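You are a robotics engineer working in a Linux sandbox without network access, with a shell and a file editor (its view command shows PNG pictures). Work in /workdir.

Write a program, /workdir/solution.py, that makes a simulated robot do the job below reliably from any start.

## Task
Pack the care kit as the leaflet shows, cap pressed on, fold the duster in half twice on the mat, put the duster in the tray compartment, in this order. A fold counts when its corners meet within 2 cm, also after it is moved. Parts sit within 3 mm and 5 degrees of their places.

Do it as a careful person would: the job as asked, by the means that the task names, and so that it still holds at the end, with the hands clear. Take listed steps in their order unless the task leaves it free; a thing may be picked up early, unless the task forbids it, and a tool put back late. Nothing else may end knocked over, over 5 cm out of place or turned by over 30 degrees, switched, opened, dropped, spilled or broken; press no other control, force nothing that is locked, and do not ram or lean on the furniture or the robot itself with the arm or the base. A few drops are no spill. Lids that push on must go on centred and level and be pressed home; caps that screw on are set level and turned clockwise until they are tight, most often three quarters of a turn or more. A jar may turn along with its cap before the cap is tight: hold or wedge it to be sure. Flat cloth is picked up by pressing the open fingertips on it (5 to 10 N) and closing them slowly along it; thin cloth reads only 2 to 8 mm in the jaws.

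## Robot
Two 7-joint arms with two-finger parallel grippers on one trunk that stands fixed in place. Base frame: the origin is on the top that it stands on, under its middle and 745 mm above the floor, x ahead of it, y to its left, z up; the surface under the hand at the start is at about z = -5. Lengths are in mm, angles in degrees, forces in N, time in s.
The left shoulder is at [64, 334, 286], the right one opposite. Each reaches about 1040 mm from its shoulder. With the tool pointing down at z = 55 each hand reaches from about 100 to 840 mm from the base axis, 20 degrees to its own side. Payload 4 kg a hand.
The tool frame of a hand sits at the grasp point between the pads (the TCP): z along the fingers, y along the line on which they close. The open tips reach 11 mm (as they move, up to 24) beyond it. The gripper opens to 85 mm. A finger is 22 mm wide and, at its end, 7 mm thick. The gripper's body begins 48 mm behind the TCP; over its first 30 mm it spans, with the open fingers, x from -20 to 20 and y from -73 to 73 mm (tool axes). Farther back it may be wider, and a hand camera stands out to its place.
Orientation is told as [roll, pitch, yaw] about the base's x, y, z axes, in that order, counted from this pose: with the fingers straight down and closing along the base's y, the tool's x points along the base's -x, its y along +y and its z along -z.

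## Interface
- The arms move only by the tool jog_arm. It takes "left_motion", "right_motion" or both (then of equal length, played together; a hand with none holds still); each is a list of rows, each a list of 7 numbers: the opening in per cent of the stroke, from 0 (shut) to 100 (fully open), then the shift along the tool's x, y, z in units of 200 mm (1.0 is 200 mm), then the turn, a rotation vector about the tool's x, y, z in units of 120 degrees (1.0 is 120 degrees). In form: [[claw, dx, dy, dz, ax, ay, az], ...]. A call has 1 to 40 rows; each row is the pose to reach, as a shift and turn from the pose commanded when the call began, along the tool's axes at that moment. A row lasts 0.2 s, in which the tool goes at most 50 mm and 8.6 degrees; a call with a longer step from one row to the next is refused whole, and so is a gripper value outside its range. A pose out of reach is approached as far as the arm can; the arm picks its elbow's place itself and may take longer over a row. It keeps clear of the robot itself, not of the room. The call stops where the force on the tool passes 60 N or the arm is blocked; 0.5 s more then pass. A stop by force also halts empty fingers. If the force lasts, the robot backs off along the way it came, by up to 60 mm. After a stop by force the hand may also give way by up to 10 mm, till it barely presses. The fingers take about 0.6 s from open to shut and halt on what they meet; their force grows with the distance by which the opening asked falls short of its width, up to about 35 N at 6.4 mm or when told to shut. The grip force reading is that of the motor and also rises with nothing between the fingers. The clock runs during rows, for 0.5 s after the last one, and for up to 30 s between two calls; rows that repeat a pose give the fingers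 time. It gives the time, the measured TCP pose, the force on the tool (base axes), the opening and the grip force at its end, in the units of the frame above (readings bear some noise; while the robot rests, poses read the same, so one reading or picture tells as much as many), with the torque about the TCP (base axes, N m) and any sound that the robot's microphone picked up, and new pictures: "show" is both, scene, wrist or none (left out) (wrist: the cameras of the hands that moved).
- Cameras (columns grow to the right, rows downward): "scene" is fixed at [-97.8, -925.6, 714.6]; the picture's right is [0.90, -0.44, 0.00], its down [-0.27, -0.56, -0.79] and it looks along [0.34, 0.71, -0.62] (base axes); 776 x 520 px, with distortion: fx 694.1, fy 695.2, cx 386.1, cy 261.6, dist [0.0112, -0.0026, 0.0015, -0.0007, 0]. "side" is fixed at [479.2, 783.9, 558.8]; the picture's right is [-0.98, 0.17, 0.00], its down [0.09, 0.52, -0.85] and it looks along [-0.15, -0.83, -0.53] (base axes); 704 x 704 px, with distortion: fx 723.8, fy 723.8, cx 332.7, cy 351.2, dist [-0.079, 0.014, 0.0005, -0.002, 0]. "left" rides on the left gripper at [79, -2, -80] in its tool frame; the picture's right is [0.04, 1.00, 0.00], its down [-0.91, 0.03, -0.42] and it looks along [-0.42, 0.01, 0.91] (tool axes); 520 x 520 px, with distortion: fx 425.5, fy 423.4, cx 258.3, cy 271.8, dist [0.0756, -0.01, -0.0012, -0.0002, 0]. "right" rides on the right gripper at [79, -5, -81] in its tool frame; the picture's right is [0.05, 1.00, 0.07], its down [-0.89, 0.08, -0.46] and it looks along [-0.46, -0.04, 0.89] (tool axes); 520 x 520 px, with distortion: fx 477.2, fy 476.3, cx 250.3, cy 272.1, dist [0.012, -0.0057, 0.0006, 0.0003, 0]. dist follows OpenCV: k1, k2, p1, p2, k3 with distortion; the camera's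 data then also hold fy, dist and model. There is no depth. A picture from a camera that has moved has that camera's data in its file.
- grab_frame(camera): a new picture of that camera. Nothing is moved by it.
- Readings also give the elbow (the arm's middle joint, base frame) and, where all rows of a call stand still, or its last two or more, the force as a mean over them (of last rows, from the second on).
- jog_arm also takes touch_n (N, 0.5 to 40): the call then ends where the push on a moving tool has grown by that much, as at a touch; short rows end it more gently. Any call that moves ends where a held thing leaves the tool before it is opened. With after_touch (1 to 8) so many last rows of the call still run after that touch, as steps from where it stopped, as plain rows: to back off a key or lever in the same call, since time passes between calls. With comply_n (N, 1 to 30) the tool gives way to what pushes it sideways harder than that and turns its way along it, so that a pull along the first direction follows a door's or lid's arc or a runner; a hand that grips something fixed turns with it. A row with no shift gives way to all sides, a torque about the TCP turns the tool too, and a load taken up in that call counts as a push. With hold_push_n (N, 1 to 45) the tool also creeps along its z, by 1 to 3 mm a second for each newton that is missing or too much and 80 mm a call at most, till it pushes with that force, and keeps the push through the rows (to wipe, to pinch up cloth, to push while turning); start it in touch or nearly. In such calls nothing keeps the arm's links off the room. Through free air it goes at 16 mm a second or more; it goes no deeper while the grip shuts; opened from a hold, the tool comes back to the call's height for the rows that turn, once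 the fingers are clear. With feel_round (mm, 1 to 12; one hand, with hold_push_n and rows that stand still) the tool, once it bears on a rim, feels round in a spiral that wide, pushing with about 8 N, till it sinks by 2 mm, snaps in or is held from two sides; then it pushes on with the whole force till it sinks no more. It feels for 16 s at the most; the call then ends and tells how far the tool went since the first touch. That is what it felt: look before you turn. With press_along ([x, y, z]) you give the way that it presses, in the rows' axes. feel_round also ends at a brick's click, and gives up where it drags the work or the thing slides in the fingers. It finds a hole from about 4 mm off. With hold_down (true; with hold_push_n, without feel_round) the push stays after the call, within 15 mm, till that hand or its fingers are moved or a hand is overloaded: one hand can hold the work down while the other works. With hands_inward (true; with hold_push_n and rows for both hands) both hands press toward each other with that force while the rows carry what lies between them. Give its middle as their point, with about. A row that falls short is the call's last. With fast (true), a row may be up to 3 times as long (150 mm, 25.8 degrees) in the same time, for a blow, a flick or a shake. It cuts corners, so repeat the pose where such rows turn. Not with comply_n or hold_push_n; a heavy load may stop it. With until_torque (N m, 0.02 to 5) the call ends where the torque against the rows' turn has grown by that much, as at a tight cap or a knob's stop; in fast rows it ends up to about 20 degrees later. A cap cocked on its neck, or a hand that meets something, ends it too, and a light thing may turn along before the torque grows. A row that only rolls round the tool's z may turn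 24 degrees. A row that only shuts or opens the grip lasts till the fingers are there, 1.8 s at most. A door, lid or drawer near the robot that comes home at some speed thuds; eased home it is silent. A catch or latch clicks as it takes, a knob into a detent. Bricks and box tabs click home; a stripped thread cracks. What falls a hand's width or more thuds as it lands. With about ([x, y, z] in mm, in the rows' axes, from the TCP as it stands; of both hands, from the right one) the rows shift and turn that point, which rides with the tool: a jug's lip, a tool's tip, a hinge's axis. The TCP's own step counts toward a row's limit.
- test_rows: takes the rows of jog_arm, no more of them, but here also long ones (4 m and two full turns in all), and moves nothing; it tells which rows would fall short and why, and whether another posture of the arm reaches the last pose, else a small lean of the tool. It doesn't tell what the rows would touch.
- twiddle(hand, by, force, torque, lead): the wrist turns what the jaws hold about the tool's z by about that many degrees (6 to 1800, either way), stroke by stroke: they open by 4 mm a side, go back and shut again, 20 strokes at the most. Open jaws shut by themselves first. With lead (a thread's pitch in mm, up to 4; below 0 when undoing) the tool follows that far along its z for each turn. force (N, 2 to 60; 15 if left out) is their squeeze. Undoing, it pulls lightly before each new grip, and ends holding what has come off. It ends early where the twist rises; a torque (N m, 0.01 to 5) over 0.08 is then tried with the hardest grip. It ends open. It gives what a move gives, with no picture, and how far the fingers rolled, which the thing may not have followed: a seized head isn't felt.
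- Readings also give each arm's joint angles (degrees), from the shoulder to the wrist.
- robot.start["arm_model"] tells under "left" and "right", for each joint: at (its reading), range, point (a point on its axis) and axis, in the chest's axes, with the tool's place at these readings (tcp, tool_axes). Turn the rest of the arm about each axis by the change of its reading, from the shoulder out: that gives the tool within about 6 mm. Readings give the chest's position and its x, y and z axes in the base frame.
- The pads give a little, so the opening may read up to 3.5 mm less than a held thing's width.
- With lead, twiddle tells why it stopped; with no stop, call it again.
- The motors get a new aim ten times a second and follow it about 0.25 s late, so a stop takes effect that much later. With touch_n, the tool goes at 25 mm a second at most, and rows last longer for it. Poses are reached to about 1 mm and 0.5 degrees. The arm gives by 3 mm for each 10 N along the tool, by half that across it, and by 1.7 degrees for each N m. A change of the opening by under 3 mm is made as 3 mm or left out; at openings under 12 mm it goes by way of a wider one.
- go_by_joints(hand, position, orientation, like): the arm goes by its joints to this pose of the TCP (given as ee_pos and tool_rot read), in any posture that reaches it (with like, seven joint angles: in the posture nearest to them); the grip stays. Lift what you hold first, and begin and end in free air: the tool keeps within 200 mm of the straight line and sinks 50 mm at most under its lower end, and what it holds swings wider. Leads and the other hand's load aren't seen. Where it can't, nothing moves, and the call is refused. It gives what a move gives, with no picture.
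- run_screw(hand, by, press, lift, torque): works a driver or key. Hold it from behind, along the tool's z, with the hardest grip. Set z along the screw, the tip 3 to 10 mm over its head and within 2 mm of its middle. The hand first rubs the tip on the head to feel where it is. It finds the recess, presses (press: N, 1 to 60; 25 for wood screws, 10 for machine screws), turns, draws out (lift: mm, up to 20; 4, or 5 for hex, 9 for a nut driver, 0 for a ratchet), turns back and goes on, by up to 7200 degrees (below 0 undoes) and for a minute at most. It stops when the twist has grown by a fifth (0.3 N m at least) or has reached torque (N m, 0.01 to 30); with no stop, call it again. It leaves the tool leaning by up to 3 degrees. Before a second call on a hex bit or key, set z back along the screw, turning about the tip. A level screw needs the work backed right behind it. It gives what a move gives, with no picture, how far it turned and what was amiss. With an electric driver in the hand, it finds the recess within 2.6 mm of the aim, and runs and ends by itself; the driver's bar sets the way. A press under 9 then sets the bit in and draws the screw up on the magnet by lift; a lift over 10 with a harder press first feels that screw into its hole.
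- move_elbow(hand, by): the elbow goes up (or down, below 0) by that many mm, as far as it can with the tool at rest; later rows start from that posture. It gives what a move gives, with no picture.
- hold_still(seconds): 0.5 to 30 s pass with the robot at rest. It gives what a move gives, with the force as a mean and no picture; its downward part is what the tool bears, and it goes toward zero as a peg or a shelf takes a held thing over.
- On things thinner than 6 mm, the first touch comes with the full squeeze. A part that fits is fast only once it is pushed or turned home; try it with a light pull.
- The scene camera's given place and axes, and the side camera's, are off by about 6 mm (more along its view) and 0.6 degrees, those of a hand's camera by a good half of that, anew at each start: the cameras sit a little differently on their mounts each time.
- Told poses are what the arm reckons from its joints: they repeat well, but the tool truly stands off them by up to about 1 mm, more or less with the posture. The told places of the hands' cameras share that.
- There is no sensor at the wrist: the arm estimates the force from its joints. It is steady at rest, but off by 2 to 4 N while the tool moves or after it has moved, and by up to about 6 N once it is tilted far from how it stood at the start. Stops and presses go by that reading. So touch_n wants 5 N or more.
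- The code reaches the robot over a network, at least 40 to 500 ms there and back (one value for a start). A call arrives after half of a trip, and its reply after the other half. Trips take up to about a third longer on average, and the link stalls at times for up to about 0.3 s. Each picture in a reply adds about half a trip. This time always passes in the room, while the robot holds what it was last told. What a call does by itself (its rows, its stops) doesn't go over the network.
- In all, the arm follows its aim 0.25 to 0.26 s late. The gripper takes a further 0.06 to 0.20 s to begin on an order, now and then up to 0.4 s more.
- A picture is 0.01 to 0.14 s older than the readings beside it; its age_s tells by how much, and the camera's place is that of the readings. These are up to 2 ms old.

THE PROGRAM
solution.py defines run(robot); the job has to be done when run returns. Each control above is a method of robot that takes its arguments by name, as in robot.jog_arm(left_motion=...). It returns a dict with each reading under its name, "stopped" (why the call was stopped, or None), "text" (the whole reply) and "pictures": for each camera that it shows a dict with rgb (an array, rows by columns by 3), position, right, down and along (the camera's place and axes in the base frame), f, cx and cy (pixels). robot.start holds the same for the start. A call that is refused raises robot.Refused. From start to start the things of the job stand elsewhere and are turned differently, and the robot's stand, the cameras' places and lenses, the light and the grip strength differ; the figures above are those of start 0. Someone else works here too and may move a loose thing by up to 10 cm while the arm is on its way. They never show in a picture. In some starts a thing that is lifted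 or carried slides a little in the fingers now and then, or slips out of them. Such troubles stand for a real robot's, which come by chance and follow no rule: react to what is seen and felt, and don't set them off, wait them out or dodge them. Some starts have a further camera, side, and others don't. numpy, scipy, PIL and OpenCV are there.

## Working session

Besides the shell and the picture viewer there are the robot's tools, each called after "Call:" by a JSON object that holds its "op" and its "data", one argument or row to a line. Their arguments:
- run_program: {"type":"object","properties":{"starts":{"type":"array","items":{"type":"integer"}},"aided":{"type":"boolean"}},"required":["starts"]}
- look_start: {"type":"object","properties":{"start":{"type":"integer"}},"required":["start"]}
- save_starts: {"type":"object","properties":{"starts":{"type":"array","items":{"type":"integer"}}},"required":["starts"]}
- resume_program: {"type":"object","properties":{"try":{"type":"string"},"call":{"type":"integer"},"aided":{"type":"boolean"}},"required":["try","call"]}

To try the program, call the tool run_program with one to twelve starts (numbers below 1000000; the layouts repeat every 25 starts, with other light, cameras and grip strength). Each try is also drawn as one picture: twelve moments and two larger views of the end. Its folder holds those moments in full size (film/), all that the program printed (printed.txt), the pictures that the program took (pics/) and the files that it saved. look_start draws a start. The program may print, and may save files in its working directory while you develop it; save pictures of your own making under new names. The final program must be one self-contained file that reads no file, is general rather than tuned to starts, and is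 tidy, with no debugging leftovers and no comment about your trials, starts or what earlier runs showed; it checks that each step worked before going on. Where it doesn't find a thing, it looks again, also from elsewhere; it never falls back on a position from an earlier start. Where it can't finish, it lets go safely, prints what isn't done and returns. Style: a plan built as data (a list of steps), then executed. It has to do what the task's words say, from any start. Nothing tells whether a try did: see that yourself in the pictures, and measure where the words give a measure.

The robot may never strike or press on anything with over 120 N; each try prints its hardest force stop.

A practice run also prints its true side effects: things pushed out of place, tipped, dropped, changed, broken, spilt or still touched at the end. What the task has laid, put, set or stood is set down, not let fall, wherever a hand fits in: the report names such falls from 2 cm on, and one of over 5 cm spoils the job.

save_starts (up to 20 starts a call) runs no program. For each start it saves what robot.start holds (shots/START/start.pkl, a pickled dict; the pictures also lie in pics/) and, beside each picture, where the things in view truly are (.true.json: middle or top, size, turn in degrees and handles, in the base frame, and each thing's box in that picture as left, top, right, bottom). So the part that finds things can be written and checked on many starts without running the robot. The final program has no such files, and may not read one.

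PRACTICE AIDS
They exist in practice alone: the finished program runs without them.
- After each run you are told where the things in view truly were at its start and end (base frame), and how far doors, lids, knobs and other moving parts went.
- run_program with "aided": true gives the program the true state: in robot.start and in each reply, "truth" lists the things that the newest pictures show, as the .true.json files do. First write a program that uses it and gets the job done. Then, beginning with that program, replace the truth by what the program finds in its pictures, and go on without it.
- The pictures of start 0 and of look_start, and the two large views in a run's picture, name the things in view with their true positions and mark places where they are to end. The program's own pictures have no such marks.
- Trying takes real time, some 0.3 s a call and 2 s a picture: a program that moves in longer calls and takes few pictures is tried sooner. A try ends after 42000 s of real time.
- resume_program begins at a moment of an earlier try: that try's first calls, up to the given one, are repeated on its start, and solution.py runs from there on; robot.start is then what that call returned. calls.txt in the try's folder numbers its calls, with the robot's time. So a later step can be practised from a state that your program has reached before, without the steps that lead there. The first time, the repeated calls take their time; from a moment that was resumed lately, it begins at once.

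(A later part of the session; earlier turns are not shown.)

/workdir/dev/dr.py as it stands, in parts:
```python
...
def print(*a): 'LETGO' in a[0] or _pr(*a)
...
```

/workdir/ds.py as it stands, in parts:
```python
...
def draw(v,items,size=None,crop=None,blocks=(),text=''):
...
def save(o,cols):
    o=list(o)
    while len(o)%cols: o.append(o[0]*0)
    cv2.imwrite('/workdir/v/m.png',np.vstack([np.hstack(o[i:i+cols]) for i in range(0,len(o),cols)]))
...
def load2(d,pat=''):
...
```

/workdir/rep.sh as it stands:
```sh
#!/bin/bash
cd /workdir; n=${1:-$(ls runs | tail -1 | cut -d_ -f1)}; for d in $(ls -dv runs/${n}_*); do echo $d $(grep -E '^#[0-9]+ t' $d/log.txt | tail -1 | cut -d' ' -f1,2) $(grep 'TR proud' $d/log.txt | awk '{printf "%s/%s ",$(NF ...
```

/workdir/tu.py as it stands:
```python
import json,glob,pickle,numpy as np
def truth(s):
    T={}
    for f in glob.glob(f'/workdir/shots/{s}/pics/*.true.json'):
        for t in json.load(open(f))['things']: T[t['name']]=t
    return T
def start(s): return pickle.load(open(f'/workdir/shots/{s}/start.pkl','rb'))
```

Call:
{"op": "run_program", "data": {
  "starts": [0,2,7,9,12,16],
  "aided": true
}}

```text
start 0: the program ran to its end; ended at 2942 s after 1332 calls; force stops 0; side effects: none; picture: runs/099_start0/film.png
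truly, at the start (base frame, mm): small wax tin middle [188.0, -312.0, 9.0], turned 12.0 degrees; cork block middle [263.0, -353.0, 12.0], turned -151.0 degrees; oil bottle middle [489.0, -401.0, 37.0], turned 14.0 degrees; wax brush middle [296.0, -426.0, 44.0], turned -85.0 degrees; beech wax stick middle [396.0, -418.0, 29.0], turned -85.0 degrees; walnut wax stick middle [446.0, -413.0, 29.0], turned -85.0 degrees; white wax stick middle [346.0, -422.0, 29.0], turned -85.0 degrees; bottle cap middle [341.0, -558.0, 4.0], turned 50.0 degrees; duster middle [384.0, 146.0, 0.0], its own corners [[222.0, 251.0, -1.0], [274.0, -15.0, -1.0], [547.0, 39.0, -1.0], [495.0, 305.0, -1.0]], 99% lying open; mat top [373.0, 133.0, -2.0], turned -85.0 degrees; tray compartment top [469.0, -162.0, 1.0], turned -82.0 degrees; wooden tray middle [400.0, -171.0, 10.0], turned -82.0 degrees; leaflet middle [680.0, -34.0, 128.0], turned -85.0 degrees
truly, at the end (base frame, mm): small wax tin middle [326.0, -121.0, 25.0], turned 37.0 degrees; cork block middle [345.0, -181.0, 24.0], turned -82.0 degrees; oil bottle middle [350.0, -244.0, 43.0], turned 90.0 degrees; wax brush middle [423.0, -385.0, 4.0], turned -80.0 degrees; beech wax stick middle [269.0, -166.0, 31.0], turned -31.0 degrees; walnut wax stick middle [275.0, -212.0, 31.0], turned -41.0 degrees; white wax stick middle [281.0, -257.0, 31.0], turned -46.0 degrees; bottle cap middle [350.0, -244.0, 82.0], turned 91.0 degrees; duster middle [384.0, 146.0, 0.0], its own corners [[222.0, 251.0, -1.0], [274.0, -15.0, -1.0], [547.0, 39.0, -1.0], [495.0, 305.0, -1.0]], 99% lying open; mat top [373.0, 133.0, -2.0], turned -85.0 degrees; tray compartment top [469.0, -161.0, 1.0], turned -82.0 degrees; wooden tray middle [400.0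, -171.0, 10.0], turned -82.0 degrees; leaflet middle [680.0, -34.0, 128.0], turned -85.0 degrees

start 2: the program ran to its end; ended at 379 s after 177 calls; force stops 0; side effects: none; picture: runs/099_start2/film.png
truly, at the start (base frame, mm): small wax tin middle [345.0, -414.0, 9.0], turned 54.0 degrees; cork block middle [473.0, -327.0, 12.0], turned -104.0 degrees; oil bottle middle [171.0, -362.0, 37.0], turned 139.0 degrees; wax brush middle [299.0, -345.0, 44.0], turned -90.0 degrees; beech wax stick middle [349.0, -345.0, 29.0], turned -90.0 degrees; walnut wax stick middle [249.0, -345.0, 29.0], turned -90.0 degrees; white wax stick middle [399.0, -345.0, 29.0], turned -90.0 degrees; bottle cap middle [255.0, -433.0, 4.0], turned -122.0 degrees; duster middle [385.0, 226.0, 0.0], its own corners [[237.0, 350.0, -1.0], [257.0, 80.0, -1.0], [534.0, 101.0, -1.0], [514.0, 371.0, -1.0]], 99% lying open; mat top [374.0, 205.0, -2.0], turned -90.0 degrees; tray compartment top [446.0, -110.0, 1.0], turned -92.0 degrees; wooden tray middle [376.0, -107.0, 10.0], turned -92.0 degrees; leaflet middle [660.0, 20.0, 128.0], turned -91.0 degrees
truly, at the end (base frame, mm): small wax tin middle [472.0, -365.0, 20.0], turned 31.0 degrees; cork block middle [477.0, -315.0, 12.0], turned -99.0 degrees; oil bottle middle [171.0, -362.0, 37.0], turned 139.0 degrees; wax brush middle [299.0, -345.0, 44.0], turned -90.0 degrees; beech wax stick middle [349.0, -345.0, 29.0], turned -90.0 degrees; walnut wax stick middle [249.0, -345.0, 29.0], turned -90.0 degrees; white wax stick middle [399.0, -345.0, 29.0], turned -90.0 degrees; bottle cap middle [255.0, -433.0, 4.0], turned -122.0 degrees; duster middle [385.0, 226.0, 0.0], its own corners [[237.0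, 350.0, -1.0], [257.0, 80.0, -1.0], [534.0, 101.0, -1.0], [514.0, 371.0, -1.0]], 99% lying open; mat top [374.0, 205.0, -2.0], turned -90.0 degrees; tray compartment top [446.0, -110.0, 1.0], turned -92.0 degrees; wooden tray middle [376.0, -107.0, 10.0], turned -92.0 degrees

start 7: the program ran to its end; ended at 3818 s after 1454 calls; force stops 0; side effects: none; picture: runs/099_start7/film.png
truly, at the start (base frame, mm): small wax tin middle [237.0, -485.0, 5.0], turned 178.0 degrees; cork block middle [141.0, -407.0, 8.0], turned 171.0 degrees; oil bottle middle [282.0, -328.0, 33.0], turned 82.0 degrees; wax brush middle [314.0, -399.0, 40.0], turned -84.0 degrees; beech wax stick middle [265.0, -404.0, 25.0], turned -84.0 degrees; walnut wax stick middle [414.0, -389.0, 25.0], turned -84.0 degrees; white wax stick middle [364.0, -394.0, 25.0], turned -84.0 degrees; bottle cap middle [397.0, -294.0, 0.0], turned 71.0 degrees; duster middle [328.0, 136.0, -5.0], its own corners [[173.0, 252.0, -5.0], [208.0, -16.0, -5.0], [483.0, 19.0, -5.0], [448.0, 288.0, -5.0]], 100% lying open; mat top [332.0, 156.0, -6.0], turned -84.0 degrees; tray compartment top [429.0, -149.0, -3.0], turned -85.0 degrees; wooden tray middle [359.0, -155.0, 6.0], turned -85.0 degrees; leaflet middle [645.0, -18.0, 124.0], turned -84.0 degrees
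truly, at the end (base frame, mm): small wax tin middle [288.0, -101.0, 21.0], turned 140.0 degrees; cork block middle [304.0, -163.0, 20.0], turned -85.0 degrees; oil bottle middle [306.0, -226.0, 39.0], turned 153.0 degrees; wax brush middle [514.0, -325.0, 0.0], turned 90.0 degrees; beech wax stick middle [229.0, -143.0, 27.0], turned -44.0 degrees; walnut wax stick middle [232.0, -188.0, 27.0], turned -39.0 degrees; white wax stick middle [235.0, -235.0, 27.0], turned -49.0 degrees; bottle cap middle [306.0, -226.0, 78.0], turned -104.0 degrees; duster middle [328.0, 136.0, -5.0], its own corners [[173.0, 252.0, -5.0], [208.0, -16.0, -5.0], [483.0, 19.0, -5.0], [448.0, 288.0, -5.0]], 100% lying open; mat top [332.0, 156.0, -6.0], turned -84.0 degrees; tray compartment top [429.0, -149.0, -3.0], turned -85.0 degrees; wooden tray middle [360.0, -155.0, 6.0], turned -85.0 degrees; leaflet middle [645.0, -18.0, 124.0], turned -84.0 degrees

start 9: the program ran to its end; ended at 1928 s after 799 calls; force stops 0; side effects: none; picture: runs/099_start9/film.png
truly, at the start (base frame, mm): small wax tin middle [484.0, -245.0, 5.0], turned 139.0 degrees; cork block middle [506.0, -357.0, 8.0], turned 81.0 degrees; oil bottle middle [183.0, -347.0, 33.0], turned -44.0 degrees; wax brush middle [437.0, -322.0, 40.0], turned -83.0 degrees; beech wax stick middle [337.0, -334.0, 25.0], turned -83.0 degrees; walnut wax stick middle [288.0, -340.0, 25.0], turned -83.0 degrees; white wax stick middle [387.0, -328.0, 25.0], turned -83.0 degrees; bottle cap middle [122.0, -196.0, 0.0], turned -53.0 degrees; duster middle [348.0, 238.0, -5.0], its own corners [[173.0, 320.0, -5.0], [261.0, 65.0, -5.0], [524.0, 155.0, -5.0], [435.0, 411.0, -5.0]], 99% lying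 open; mat top [347.0, 221.0, -6.0], turned -83.0 degrees; tray compartment top [458.0, -97.0, -3.0], turned -78.0 degrees; leaflet middle [663.0, 52.0, 124.0], turned -83.0 degrees; wooden tray middle [389.0, -112.0, 6.0], turned -78.0 degrees
truly, at the end (base frame, mm): small wax tin middle [312.0, -67.0, 21.0], turned -115.0 degrees; cork block middle [336.0, -127.0, 20.0], turned 102.0 degrees; oil bottle middle [345.0, -189.0, 39.0], turned 63.0 degrees; wax brush middle [248.0, -71.0, 42.0], turned -31.0 degrees; beech wax stick middle [258.0, -116.0, 27.0], turned -46.0 degrees; walnut wax stick middle [268.0, -161.0, 27.0], turned -22.0 degrees; white wax stick middle [277.0, -207.0, 27.0], turned -64.0 degrees; bottle cap middle [345.0, -189.0, 78.0], turned -78.0 degrees; duster middle [348.0, 238.0, -5.0], its own corners [[173.0, 320.0, -5.0], [261.0, 65.0, -5.0], [524.0, 155.0, -5.0], [435.0, 411.0, -5.0]], 99% lying open; mat top [347.0, 221.0, -6.0], turned -83.0 degrees; tray compartment top [458.0, -97.0, -3.0], turned -78.0 degrees; wooden tray middle [389.0, -112.0, 6.0], turned -78.0 degrees

start 12: the program ran to its end; ended at 1604 s after 687 calls; force stops 0; side effects: none; picture: runs/099_start12/film.png
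truly, at the start (base frame, mm): small wax tin middle [677.0, -493.0, 12.0], turned -166.0 degrees; cork block middle [428.0, -532.0, 15.0], turned -44.0 degrees; oil bottle middle [730.0, -245.0, 40.0], turned -137.0 degrees; wax brush middle [602.0, -433.0, 47.0], turned -43.0 degrees; beech wax stick middle [670.0, -360.0, 32.0], turned -43.0 degrees; walnut wax stick middle [636.0, -396.0, 32.0], turned -43.0 degrees; white wax stick middle [568.0, -470.0, 32.0], turned -43.0 degrees; bottle cap middle [778.0, -207.0, 7.0], turned -150.0 degrees; duster middle [266.0, -37.0, 2.0], its own corners [[75.0, -70.0, 2.0], [293.0, -229.0, 2.0], [458.0, -6.0, 2.0], [239.0, 155.0, 2.0]], 99% lying open; mat top [248.0, -6.0, 1.0], turned -43.0 degrees; tray compartment top [532.0, -177.0, 4.0], turned -41.0 degrees; leaflet middle [598.0, 72.0, 131.0], turned -43.0 degrees; wooden tray middle [485.0, -230.0, 13.0], turned -41.0 degrees
truly, at the end (base frame, mm): small wax tin middle [396.0, -240.0, 28.0], turned -85.0 degrees; cork block middle [451.0, -275.0, 27.0], turned 139.0 degrees; oil bottle middle [603.0, -340.0, 14.0], turned -131.0 degrees; wax brush middle [602.0, -433.0, 47.0], turned -43.0 degrees; beech wax stick middle [670.0, -360.0, 32.0], turned -43.0 degrees; walnut wax stick middle [636.0, -396.0, 32.0], turned -43.0 degrees; white wax stick middle [568.0, -470.0, 32.0], turned -43.0 degrees; bottle cap middle [778.0, -207.0, 7.0], turned -150.0 degrees; duster middle [266.0, -37.0, 2.0], its own corners [[75.0, -70.0, 2.0], [293.0, -229.0, 2.0], [458.0, -6.0, 2.0], [239.0, 155.0, 2.0]], 99% lying open; mat top [248.0, -6.0, 1.0], turned -43.0 degrees; tray compartment top [532.0, -177.0, 4.0], turned -41.0 degrees; wooden tray middle [486.0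, -230.0, 13.0], turned -41.0 degrees; leaflet middle [598.0, 72.0, 131.0], turned -43.0 degrees

start 16: the program ran to its end; ended at 1747 s after 836 calls; force stops 0; side effects: none; picture: runs/099_start16/film.png
truly, at the start (base frame, mm): small wax tin middle [211.0, -667.0, 11.0], turned 131.0 degrees; cork block middle [379.0, -515.0, 14.0], turned 151.0 degrees; oil bottle middle [508.0, -544.0, 39.0], turned -63.0 degrees; wax brush middle [237.0, -578.0, 46.0], turned -91.0 degrees; beech wax stick middle [337.0, -579.0, 31.0], turned -91.0 degrees; walnut wax stick middle [387.0, -580.0, 31.0], turned -91.0 degrees; white wax stick middle [287.0, -579.0, 31.0], turned -91.0 degrees; bottle cap middle [109.0, -485.0, 5.0], turned 130.0 degrees; duster middle [362.0, -45.0, 1.0], its own corners [[204.0, 66.0, 0.0], [246.0, -201.0, 0.0], [520.0, -158.0, 0.0], [478.0, 110.0, 0.0]], 99% lying open; mat top [368.0, -30.0, 0.0], turned -91.0 degrees; tray compartment top [430.0, -340.0, 3.0], turned -91.0 degrees; leaflet middle [652.0, -207.0, 129.0], turned -92.0 degrees; wooden tray middle [360.0, -339.0, 12.0], turned -91.0 degrees
truly, at the end (base frame, mm): small wax tin middle [296.0, -276.0, 27.0], turned -129.0 degrees; cork block middle [304.0, -339.0, 26.0], turned 89.0 degrees; oil bottle middle [300.0, -402.0, 45.0], turned 138.0 degrees; wax brush middle [232.0, -266.0, 48.0], turned 33.0 degrees; beech wax stick middle [231.0, -312.0, 33.0], turned -55.0 degrees; walnut wax stick middle [230.0, -358.0, 33.0], turned -43.0 degrees; white wax stick middle [229.0, -404.0, 33.0], turned -80.0 degrees; bottle cap middle [300.0, -402.0, 83.0], turned -96.0 degrees; duster middle [362.0, -45.0, 1.0], its own corners [[204.0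, 66.0, 0.0], [246.0, -201.0, 0.0], [520.0, -158.0, 0.0], [478.0, 110.0, 0.0]], 99% lying open; mat top [368.0, -30.0, 0.0], turned -91.0 degrees; tray compartment top [431.0, -339.0, 3.0], turned -91.0 degrees; wooden tray middle [361.0, -337.0, 12.0], turned -91.0 degrees; leaflet middle [652.0, -207.0, 129.0], turned -92.0 degrees
```

```bash
cd /workdir && ./rep.sh '' 200
```

```text
runs/099_start0 #1332 t2942.1 0.5/0.0 -0.2/0.0 -0.2/0.0 1.6/2.0 0.5/1.0 -0.0/0.0 0.0/0.0 0.2/0.0
> wax tin True p e1[-71,45,14] p off [0,-1,-1] 0
> cork block True p e0[-46,-48,17] p off [0,1,-1] 0
> oil bottle True p e0[103,-185,-14] p off [0,1,0] 0
> bottle cap True p e0[-172,-161,-21] p h off [0,1,0] 0
> white wax stick True p e1[-88,-227,19] p off [0,1,-1] 0
> walnut wax stick True p e0[-49,-150,-23] e0[-49,-150,-23] p e0[121,-298,-23] p off [1,0,0] 0
> beech wax stick True p e0[-124,17,30] p off [1,0,0] 0
!! pack the wax brush: the wax brush could not be taken to its seat
!! pack the wax brush: the wax brush could not be taken to its seat
!! pack the wax brush: the wax brush could not be taken to its seat
> wax brush False p e0[-7,-214,-21]  N e0[-7,-215,-21]  N e0[-8,-215,-21]  N e0[-7,-215,-21]  off [122,-284,-42] 89
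runs/099_start2 #177 t379.0
!! pack the wax tin: the right arm was stopped: stopped in row 12 (right hand): the held thing left the tool; the commanded pose is now the measured one
!! pack the wax tin: the right arm has no clear way
!! pack the wax tin: the right arm has no clear way
> wax tin False p e1[2,-393,-16] p off [67,-452,47] 180
!! pack the cork block: the cork block is out of the fingers' reach
!! pack the cork block: the cork block is out of the fingers' reach
!! pack the cork block: the cork block is out of the fingers' reach
!! pack the cork block: the cork block is out of the fingers' reach
> cork block False     off [161,-213,-12] 0
!! pack the oil bottle: the oil bottle is out of the fingers' reach
!! pack the oil bottle: the oil bottle is out of the fingers' reach
!! pack the oil bottle: the oil bottle is out of the fingers' reach
!! pack the oil bottle: the oil bottle is out of the fingers' reach
> oil bottle False     off [-135,-197,-6] 0
!! pack the bottle cap: the bottle cap is out of the fingers' reach
!! pack the bottle cap: the bottle cap is out of the fingers' reach
!! pack the bottle cap: the bottle cap is out of the fingers' reach
!! pack the bottle cap: the bottle cap is out of the fingers' reach
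> bottle cap False     off [-48,-264,-77] 0
!! pack the white wax stick: the white wax stick is out of the fingers' reach
!! pack the white wax stick: the white wax stick is out of the fingers' reach
!! pack the white wax stick: the white wax stick is out of the fingers' reach
!! pack the white wax stick: the white wax stick is out of the fingers' reach
> white wax stick False     off [162,-168,-2] 0
!! pack the walnut wax stick: the walnut wax stick is out of the fingers' reach
!! pack the walnut wax stick: the walnut wax stick is out of the fingers' reach
!! pack the walnut wax stick: the walnut wax stick is out of the fingers' reach
!! pack the walnut wax stick: the walnut wax stick is out of the fingers' reach
> walnut wax stick False     off [12,-220,-2] 0
!! pack the beech wax stick: the beech wax stick is out of the fingers' reach
!! pack the beech wax stick: the beech wax stick is out of the fingers' reach
!! pack the beech wax stick: the beech wax stick is out of the fingers' reach
!! pack the beech wax stick: the beech wax stick is out of the fingers' reach
> beech wax stick False     off [112,-262,-2] 0
!! pack the wax brush: the wax brush is out of the fingers' reach
!! pack the wax brush: the wax brush is out of the fingers' reach
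!! pack the wax brush: the wax brush is out of the fingers' reach
!! pack the wax brush: the wax brush is out of the fingers' reach
> wax brush False     off [62,-310,-2] 0
runs/099_start7 #1454 t3818.2 0.5/0.0 0.2/0.0 0.4/0.0 2.0/1.0 0.7/0.0 0.7/0.0 0.7/0.0 1.0/0.0
> wax tin True p e1[64,-10,-10] p e1[130,-305,-6] p off [-1,1,0] 0
> cork block True p e0[-179,-129,-7]  N e3[-187,-150,-8]  N e0[-179,-170,-7] p off [0,1,0] 0
> oil bottle True p e0[-88,-159,12] p off [0,1,0] 0
> bottle cap True p e0[9,-47,-15] p e0[138,-299,-19] p h off [1,1,1] 0
> white wax stick True p e0[-115,-79,30] p off [-1,1,0] 0
> walnut wax stick True p e0[34,-146,0] p off [0,2,0] 0
> beech wax stick True p e1[-83,-145,0] p off [0,1,0] 0
!! pack the wax brush: the wax brush could not be taken to its seat
!! pack the wax brush: the wax brush could not be taken to its seat
!! pack the wax brush: the wax brush could not be taken to its seat
> wax brush False p e0[-125,115,-20]  N e0[-125,114,-20]  N e0[-125,114,-20]  N e1[-125,114,-19]  off [4,59,30] 89
runs/099_start9 #798 t1927.1 0.4/0.0 -0.1/0.0 0.4/0.0 0.1/0.0 0.1/0.0 0.3/0.0 0.2/0.0 0.8/0.0
> wax tin True p e1[70,-126,-16] p e1[126,-174,-6] p off [0,0,0] 0
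> cork block True p e1[13,-52,-9] S p e1[120,-181,-15] p e1[80,-299,-13] p off [1,-1,0] 0
> oil bottle True p e0[-123,-150,12] p off [1,-1,0] 0
> bottle cap True e0[-334,-63,-22] p e1[-102,-35,9] p off [1,-1,1] 0
> white wax stick True p e1[-94,-109,0] p off [0,-1,1] 0
> walnut wax stick True p e0[-140,-186,19] p off [1,0,1] 0
> beech wax stick True p e0[-120,7,30] p off [1,0,1] 0
> wax brush True p e0[0,-174,15] p off [1,0,1] 0
runs/099_start12 #687 t1604.2 0.4/0.0 -0.0/0.0
> wax tin True p e0[-78,-132,-16] p off [-1,1,0] 0
> cork block True p e0[-167,-154,-8] p off [-1,-1,0] 180
!! pack the oil bottle: the oil bottle was not found
!! pack the oil bottle: the oil bottle was not found
!! pack the oil bottle: the oil bottle was not found
> oil bottle False p off [55,-95,-32] 90
!! pack the bottle cap: the bottle cap is out of the fingers' reach
!! pack the bottle cap: the bottle cap is out of the fingers' reach
!! pack the bottle cap: the bottle cap is out of the fingers' reach
!! pack the bottle cap: the bottle cap is out of the fingers' reach
> bottle cap False     off [271,-138,-77] 0
!! pack the white wax stick: the white wax stick is out of the fingers' reach
!! pack the white wax stick: the white wax stick is out of the fingers' reach
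!! pack the white wax stick: the white wax stick is out of the fingers' reach
!! pack the white wax stick: the white wax stick is out of the fingers' reach
> white wax stick False     off [5,-152,-2] 0
!! pack the walnut wax stick: the walnut wax stick is out of the fingers' reach
!! pack the walnut wax stick: the walnut wax stick is out of the fingers' reach
!! pack the walnut wax stick: the walnut wax stick is out of the fingers' reach
!! pack the walnut wax stick: the walnut wax stick is out of the fingers' reach
> walnut wax stick False     off [105,-199,-2] 0
!! pack the beech wax stick: the beech wax stick is out of the fingers' reach
!! pack the beech wax stick: the beech wax stick is out of the fingers' reach
!! pack the beech wax stick: the beech wax stick is out of the fingers' reach
!! pack the beech wax stick: the beech wax stick is out of the fingers' reach
> beech wax stick False     off [155,-247,-2] 0
!! pack the wax brush: the wax brush is out of the fingers' reach
!! pack the wax brush: the wax brush is out of the fingers' reach
!! pack the wax brush: the wax brush is out of the fingers' reach
!! pack the wax brush: the wax brush is out of the fingers' reach
> wax brush False     off [55,-291,-2] 0
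runs/099_start16 #835 t1746.9 0.5/0.0 -0.1/0.0 0.0/0.0 1.7/1.0 0.5/0.0 0.3/0.0 0.5/0.0 0.4/0.0 0.3/0.0
!! pack the wax tin: the right arm was stopped: stopped in row 4 (right hand): the held thing left the tool; the commanded pose is now the measured one
> wax tin True p e1[-129,-323,-16] p e1[6,48,-10] p off [0,-1,1] 0
!! pack the cork block: the fingers met something above the cork block
> cork block True p e19[2,-92,-2] e0[-5,-97,17] p off [0,1,1] 0
!! prep: the right arm was stopped: stopped in row 3 (right hand): the held thing left the tool; the commanded pose is now the measured one
> oil bottle True e1[14,-169,-14] p off [0,0,1] 0
> wall bottle cap tray
> bottle cap True e0[-91,-109,-19] S p e0[120,-180,-18] p h off [1,0,1] 0
> white wax stick True p e1[-73,-175,0] p off [0,0,1] 0
> walnut wax stick True p e0[-42,-95,30] p off [0,0,1] 0
> beech wax stick True p e1[-31,36,30] p off [0,0,1] 0
> wax brush True p e0[12,-26,21] p off [0,0,1] 0
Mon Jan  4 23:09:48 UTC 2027
```

```bash
cd /workdir && awk '/STEP pack the wax brush/,0' runs/099_start0/log.txt | grep -m1 -B2 -A3 "touch_n': 5" | cut -c1-175; awk '/STEP pack the wax brush/,0' runs/099_start7/log.txt | grep -m1 -B1 -A3 "touch_n': 5" | cut -c1-175; echo; grep -m1 -B9 'no clear way' runs/099_start2/log.txt | cut -c1-150; echo;  grep -m1 -B200 'bottle was not found' runs/099_start12/log.txt | grep 'TR judge' | head -7 | cut -c1-150; cat > t43.py <<'E'
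from ds import *
V=[v for v in load2('/workdir/runs/099_start12','search') if v.T['oil bottle']['tilt']>5]
print([(v.n,v.tag[-8:]) for v in V[:6]],V[0].T['oil bottle'])
save([draw(v,[],340,(np.array(v.T['oil bottle']['centre']),90)) for v in V[:6]],3)
E
python3 t43.py
```

```text
#736 t1429.9 jog r  [424.2, -387.9, 74.0] [0.2, 0.4, -172.9] F [-1.3, -0.3, 0.5] gap 0.0 27.7 q [-9, 29, 0, 120, 0, 30, 16] 
#737 t1431.0 jog r  [423.1, -387.5, 73.6] [-0.1, 0.0, -172.4] F [-1.0, -0.3, 0.3] gap 0.0 28.2 q [-9, 29, 0, 120, 0, 31, 17] 
#738 t1434.7 jog r {'touch_n': 5} [423.0, -387.3, 36.7] [-0.1, -0.1, -172.4] F [-0.7, 0.0, 1.2] gap 0.0 27.8 q [-9, 34, 0, 121, 0, 24, 17] 
#739 t1438.0 jog r {'touch_n': 12} [419.6, -358.0, 36.6] [0.0, 0.0, -172.4] F [-1.0, -0.8, 1.1] gap 0.0 27.4 q [-4, 34, 1, 122, -1, 24, 13] 
#740 t1439.6 jog r  [418.7, -357.3, 97.1] [0.0, 0.0, -172.4] F [-0.4, -0.6, 1.1] gap 0.0 28.2 q [-4, 26, 1, 120, -1, 35, 13] 
#741 t1440.3 jog r  [419.5, -357.0, 135.9] [0.1, -0.2, -172.5] F [-0.4, 0.0, -0.9] gap 0.0 27.5 q [-4, 21, 1, 117, 0, 42, 12] 
#847 t1932.5 jog r  [209.0, -54.2, 70.0] [0.1, 0.0, 97.4] F [0.6, -0.1, -0.7] gap 0.0 17.8 q [62, 26, 1, 130, -2, 25, -142] 
#848 t1936.5 jog r {'touch_n': 5} [209.0, -54.3, 33.9] [0.1, -0.1, 97.4] F [1.6, 0.3, 1.4] gap 0.0 17.5 q [62, 32, 1, 131, -2, 17, -142] 
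#849 t1939.9 jog r {'touch_n': 12} [205.2, -24.2, 34.5] [0.0, 0.0, 97.4] F [3.0, -0.1, 2.8] gap 0.0 17.5 q [66, 33, 2, 127, -3, 20, -144] 
#850 t1941.5 jog r  [205.0, -24.9, 93.1] [0.1, 0.0, 97.4] F [0.8, -1.5, -1.0] gap 0.0 17.7 q [67, 24, 4, 124, -3, 32, -144] 
#851 t1942.5 jog r  [205.2, -24.1, 132.2] [0.0, -0.1, 97.3] F [-0.4, 0.8, -0.1] gap 0.0 17.9 q [68, 19, 4, 121, -2, 40, -145] 

TR grip_seen wax tin [-0.3, 0.4, 7.3] [-0.0, -0.6, -0.0] 83.0 [-0.9, -0.5, -0.7] tilt 180 180 (0.3s)
#140 t274.0 jog r  [460.8, -472.2, 73.4] [-43.9, 0.7, -132.5] F [-0.3, -2.4, 2.9] gap 0.0 19.5 q [-38, 65, -25, 63, 6, 96, 65] ['stopped in row 12 (ri
#141 t275.5 jog r  [460.7, -472.3, 73.4] [-43.9, 0.8, -132.6] F [1.0, -2.6, 2.1] gap 7.9 0.1 q [-38, 65, -25, 63, 6, 96, 65] 
#142 t276.7 jog r  [460.7, -472.5, 113.1] [-43.8, 0.7, -132.6] F [1.7, -1.2, 0.4] gap 7.9 0.1 q [-39, 62, -26, 62, 5, 100, 64] 
REP !! pack the wax tin: the right arm was stopped: stopped in row 12 (right hand): the held thing left the tool; the commanded pose is now the measur
#143 t277.7 jog l  [200.9, 278.2, 450.2] [-0.1, 0.2, 159.8] F [0.6, -2.9, 0.2] gap 85.1 0.0 q [19, -22, 0, 96, 0, 105, 1] 
#143 t277.7 jog r  [460.9, -472.7, 135.1] [-43.8, 0.8, -132.6] F [1.3, -1.3, -0.3] gap 7.9 0.1 q [-39, 60, -26, 62, 4, 102, 64] 
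#144 t278.5 jog r  [460.7, -472.6, 134.6] [-43.9, 0.7, -132.6] F [1.2, -1.4, -0.6] gap 7.9 0.0 q [-39, 60, -26, 62, 4, 102, 64] 
#145 t280.4 jog r  [460.9, -472.6, 134.4] [-43.9, 0.7, -132.6] F [1.4, -1.2, -0.7] gap 84.7 0.0 q [-39, 60, -26, 62, 4, 102, 64] 
REP !! pack the wax tin: the right arm has no clear way

TR judge ['proud_by', 'tipped'] cork block [0.78, 0.78, 0.78] [2.3, 3.5, 4.4] tilt 18 180 (1.0s)
TR judge ['advance', 'approach'] oil bottle [0.61] [-0.1, -0.5, 0.0] tilt 0 0 (0.0s)
TR judge ['search', 'sightings'] oil bottle [0.65, 0.43, 0.29] [0.5, 0.3, -0.7] tilt 90 90 (1.3s)
TR judge ['sightings', 'tipped'] oil bottle [0.65, 0.65, 0.55] [0.5, 0.3, -0.0] tilt 90 90 (2.5s)
TR judge ['sightings', 'tipped'] oil bottle [0.66, 0.65, 0.65] [0.4, 0.3, -0.5] tilt 91 90 (1.1s)
TR judge ['confirm', 'sightings'] oil bottle [0.35, 0.3, 0.3] [1.6, -1.1, -0.8] tilt 90 90 (1.4s)
TR judge ['sightings', 'tipped'] oil bottle [0.34, 0.22, 0.2] [-0.1, -0.2, 0.5] tilt 90 90 (1.7s)
[(255, '/surveys'), (258, '/surveys'), (261, '/surveys'), (264, '/confirm'), (267, '/confirm'), (270, '/confirm')] {'name': 'oil bottle', 'centre': [603.0, -340.0, 14.0], 'size': [32.0, 32.0, 84.0], 'yaw': -131.0, 'tilt': 90, 'foot_top_z': [-8.0, 37.0]}
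```

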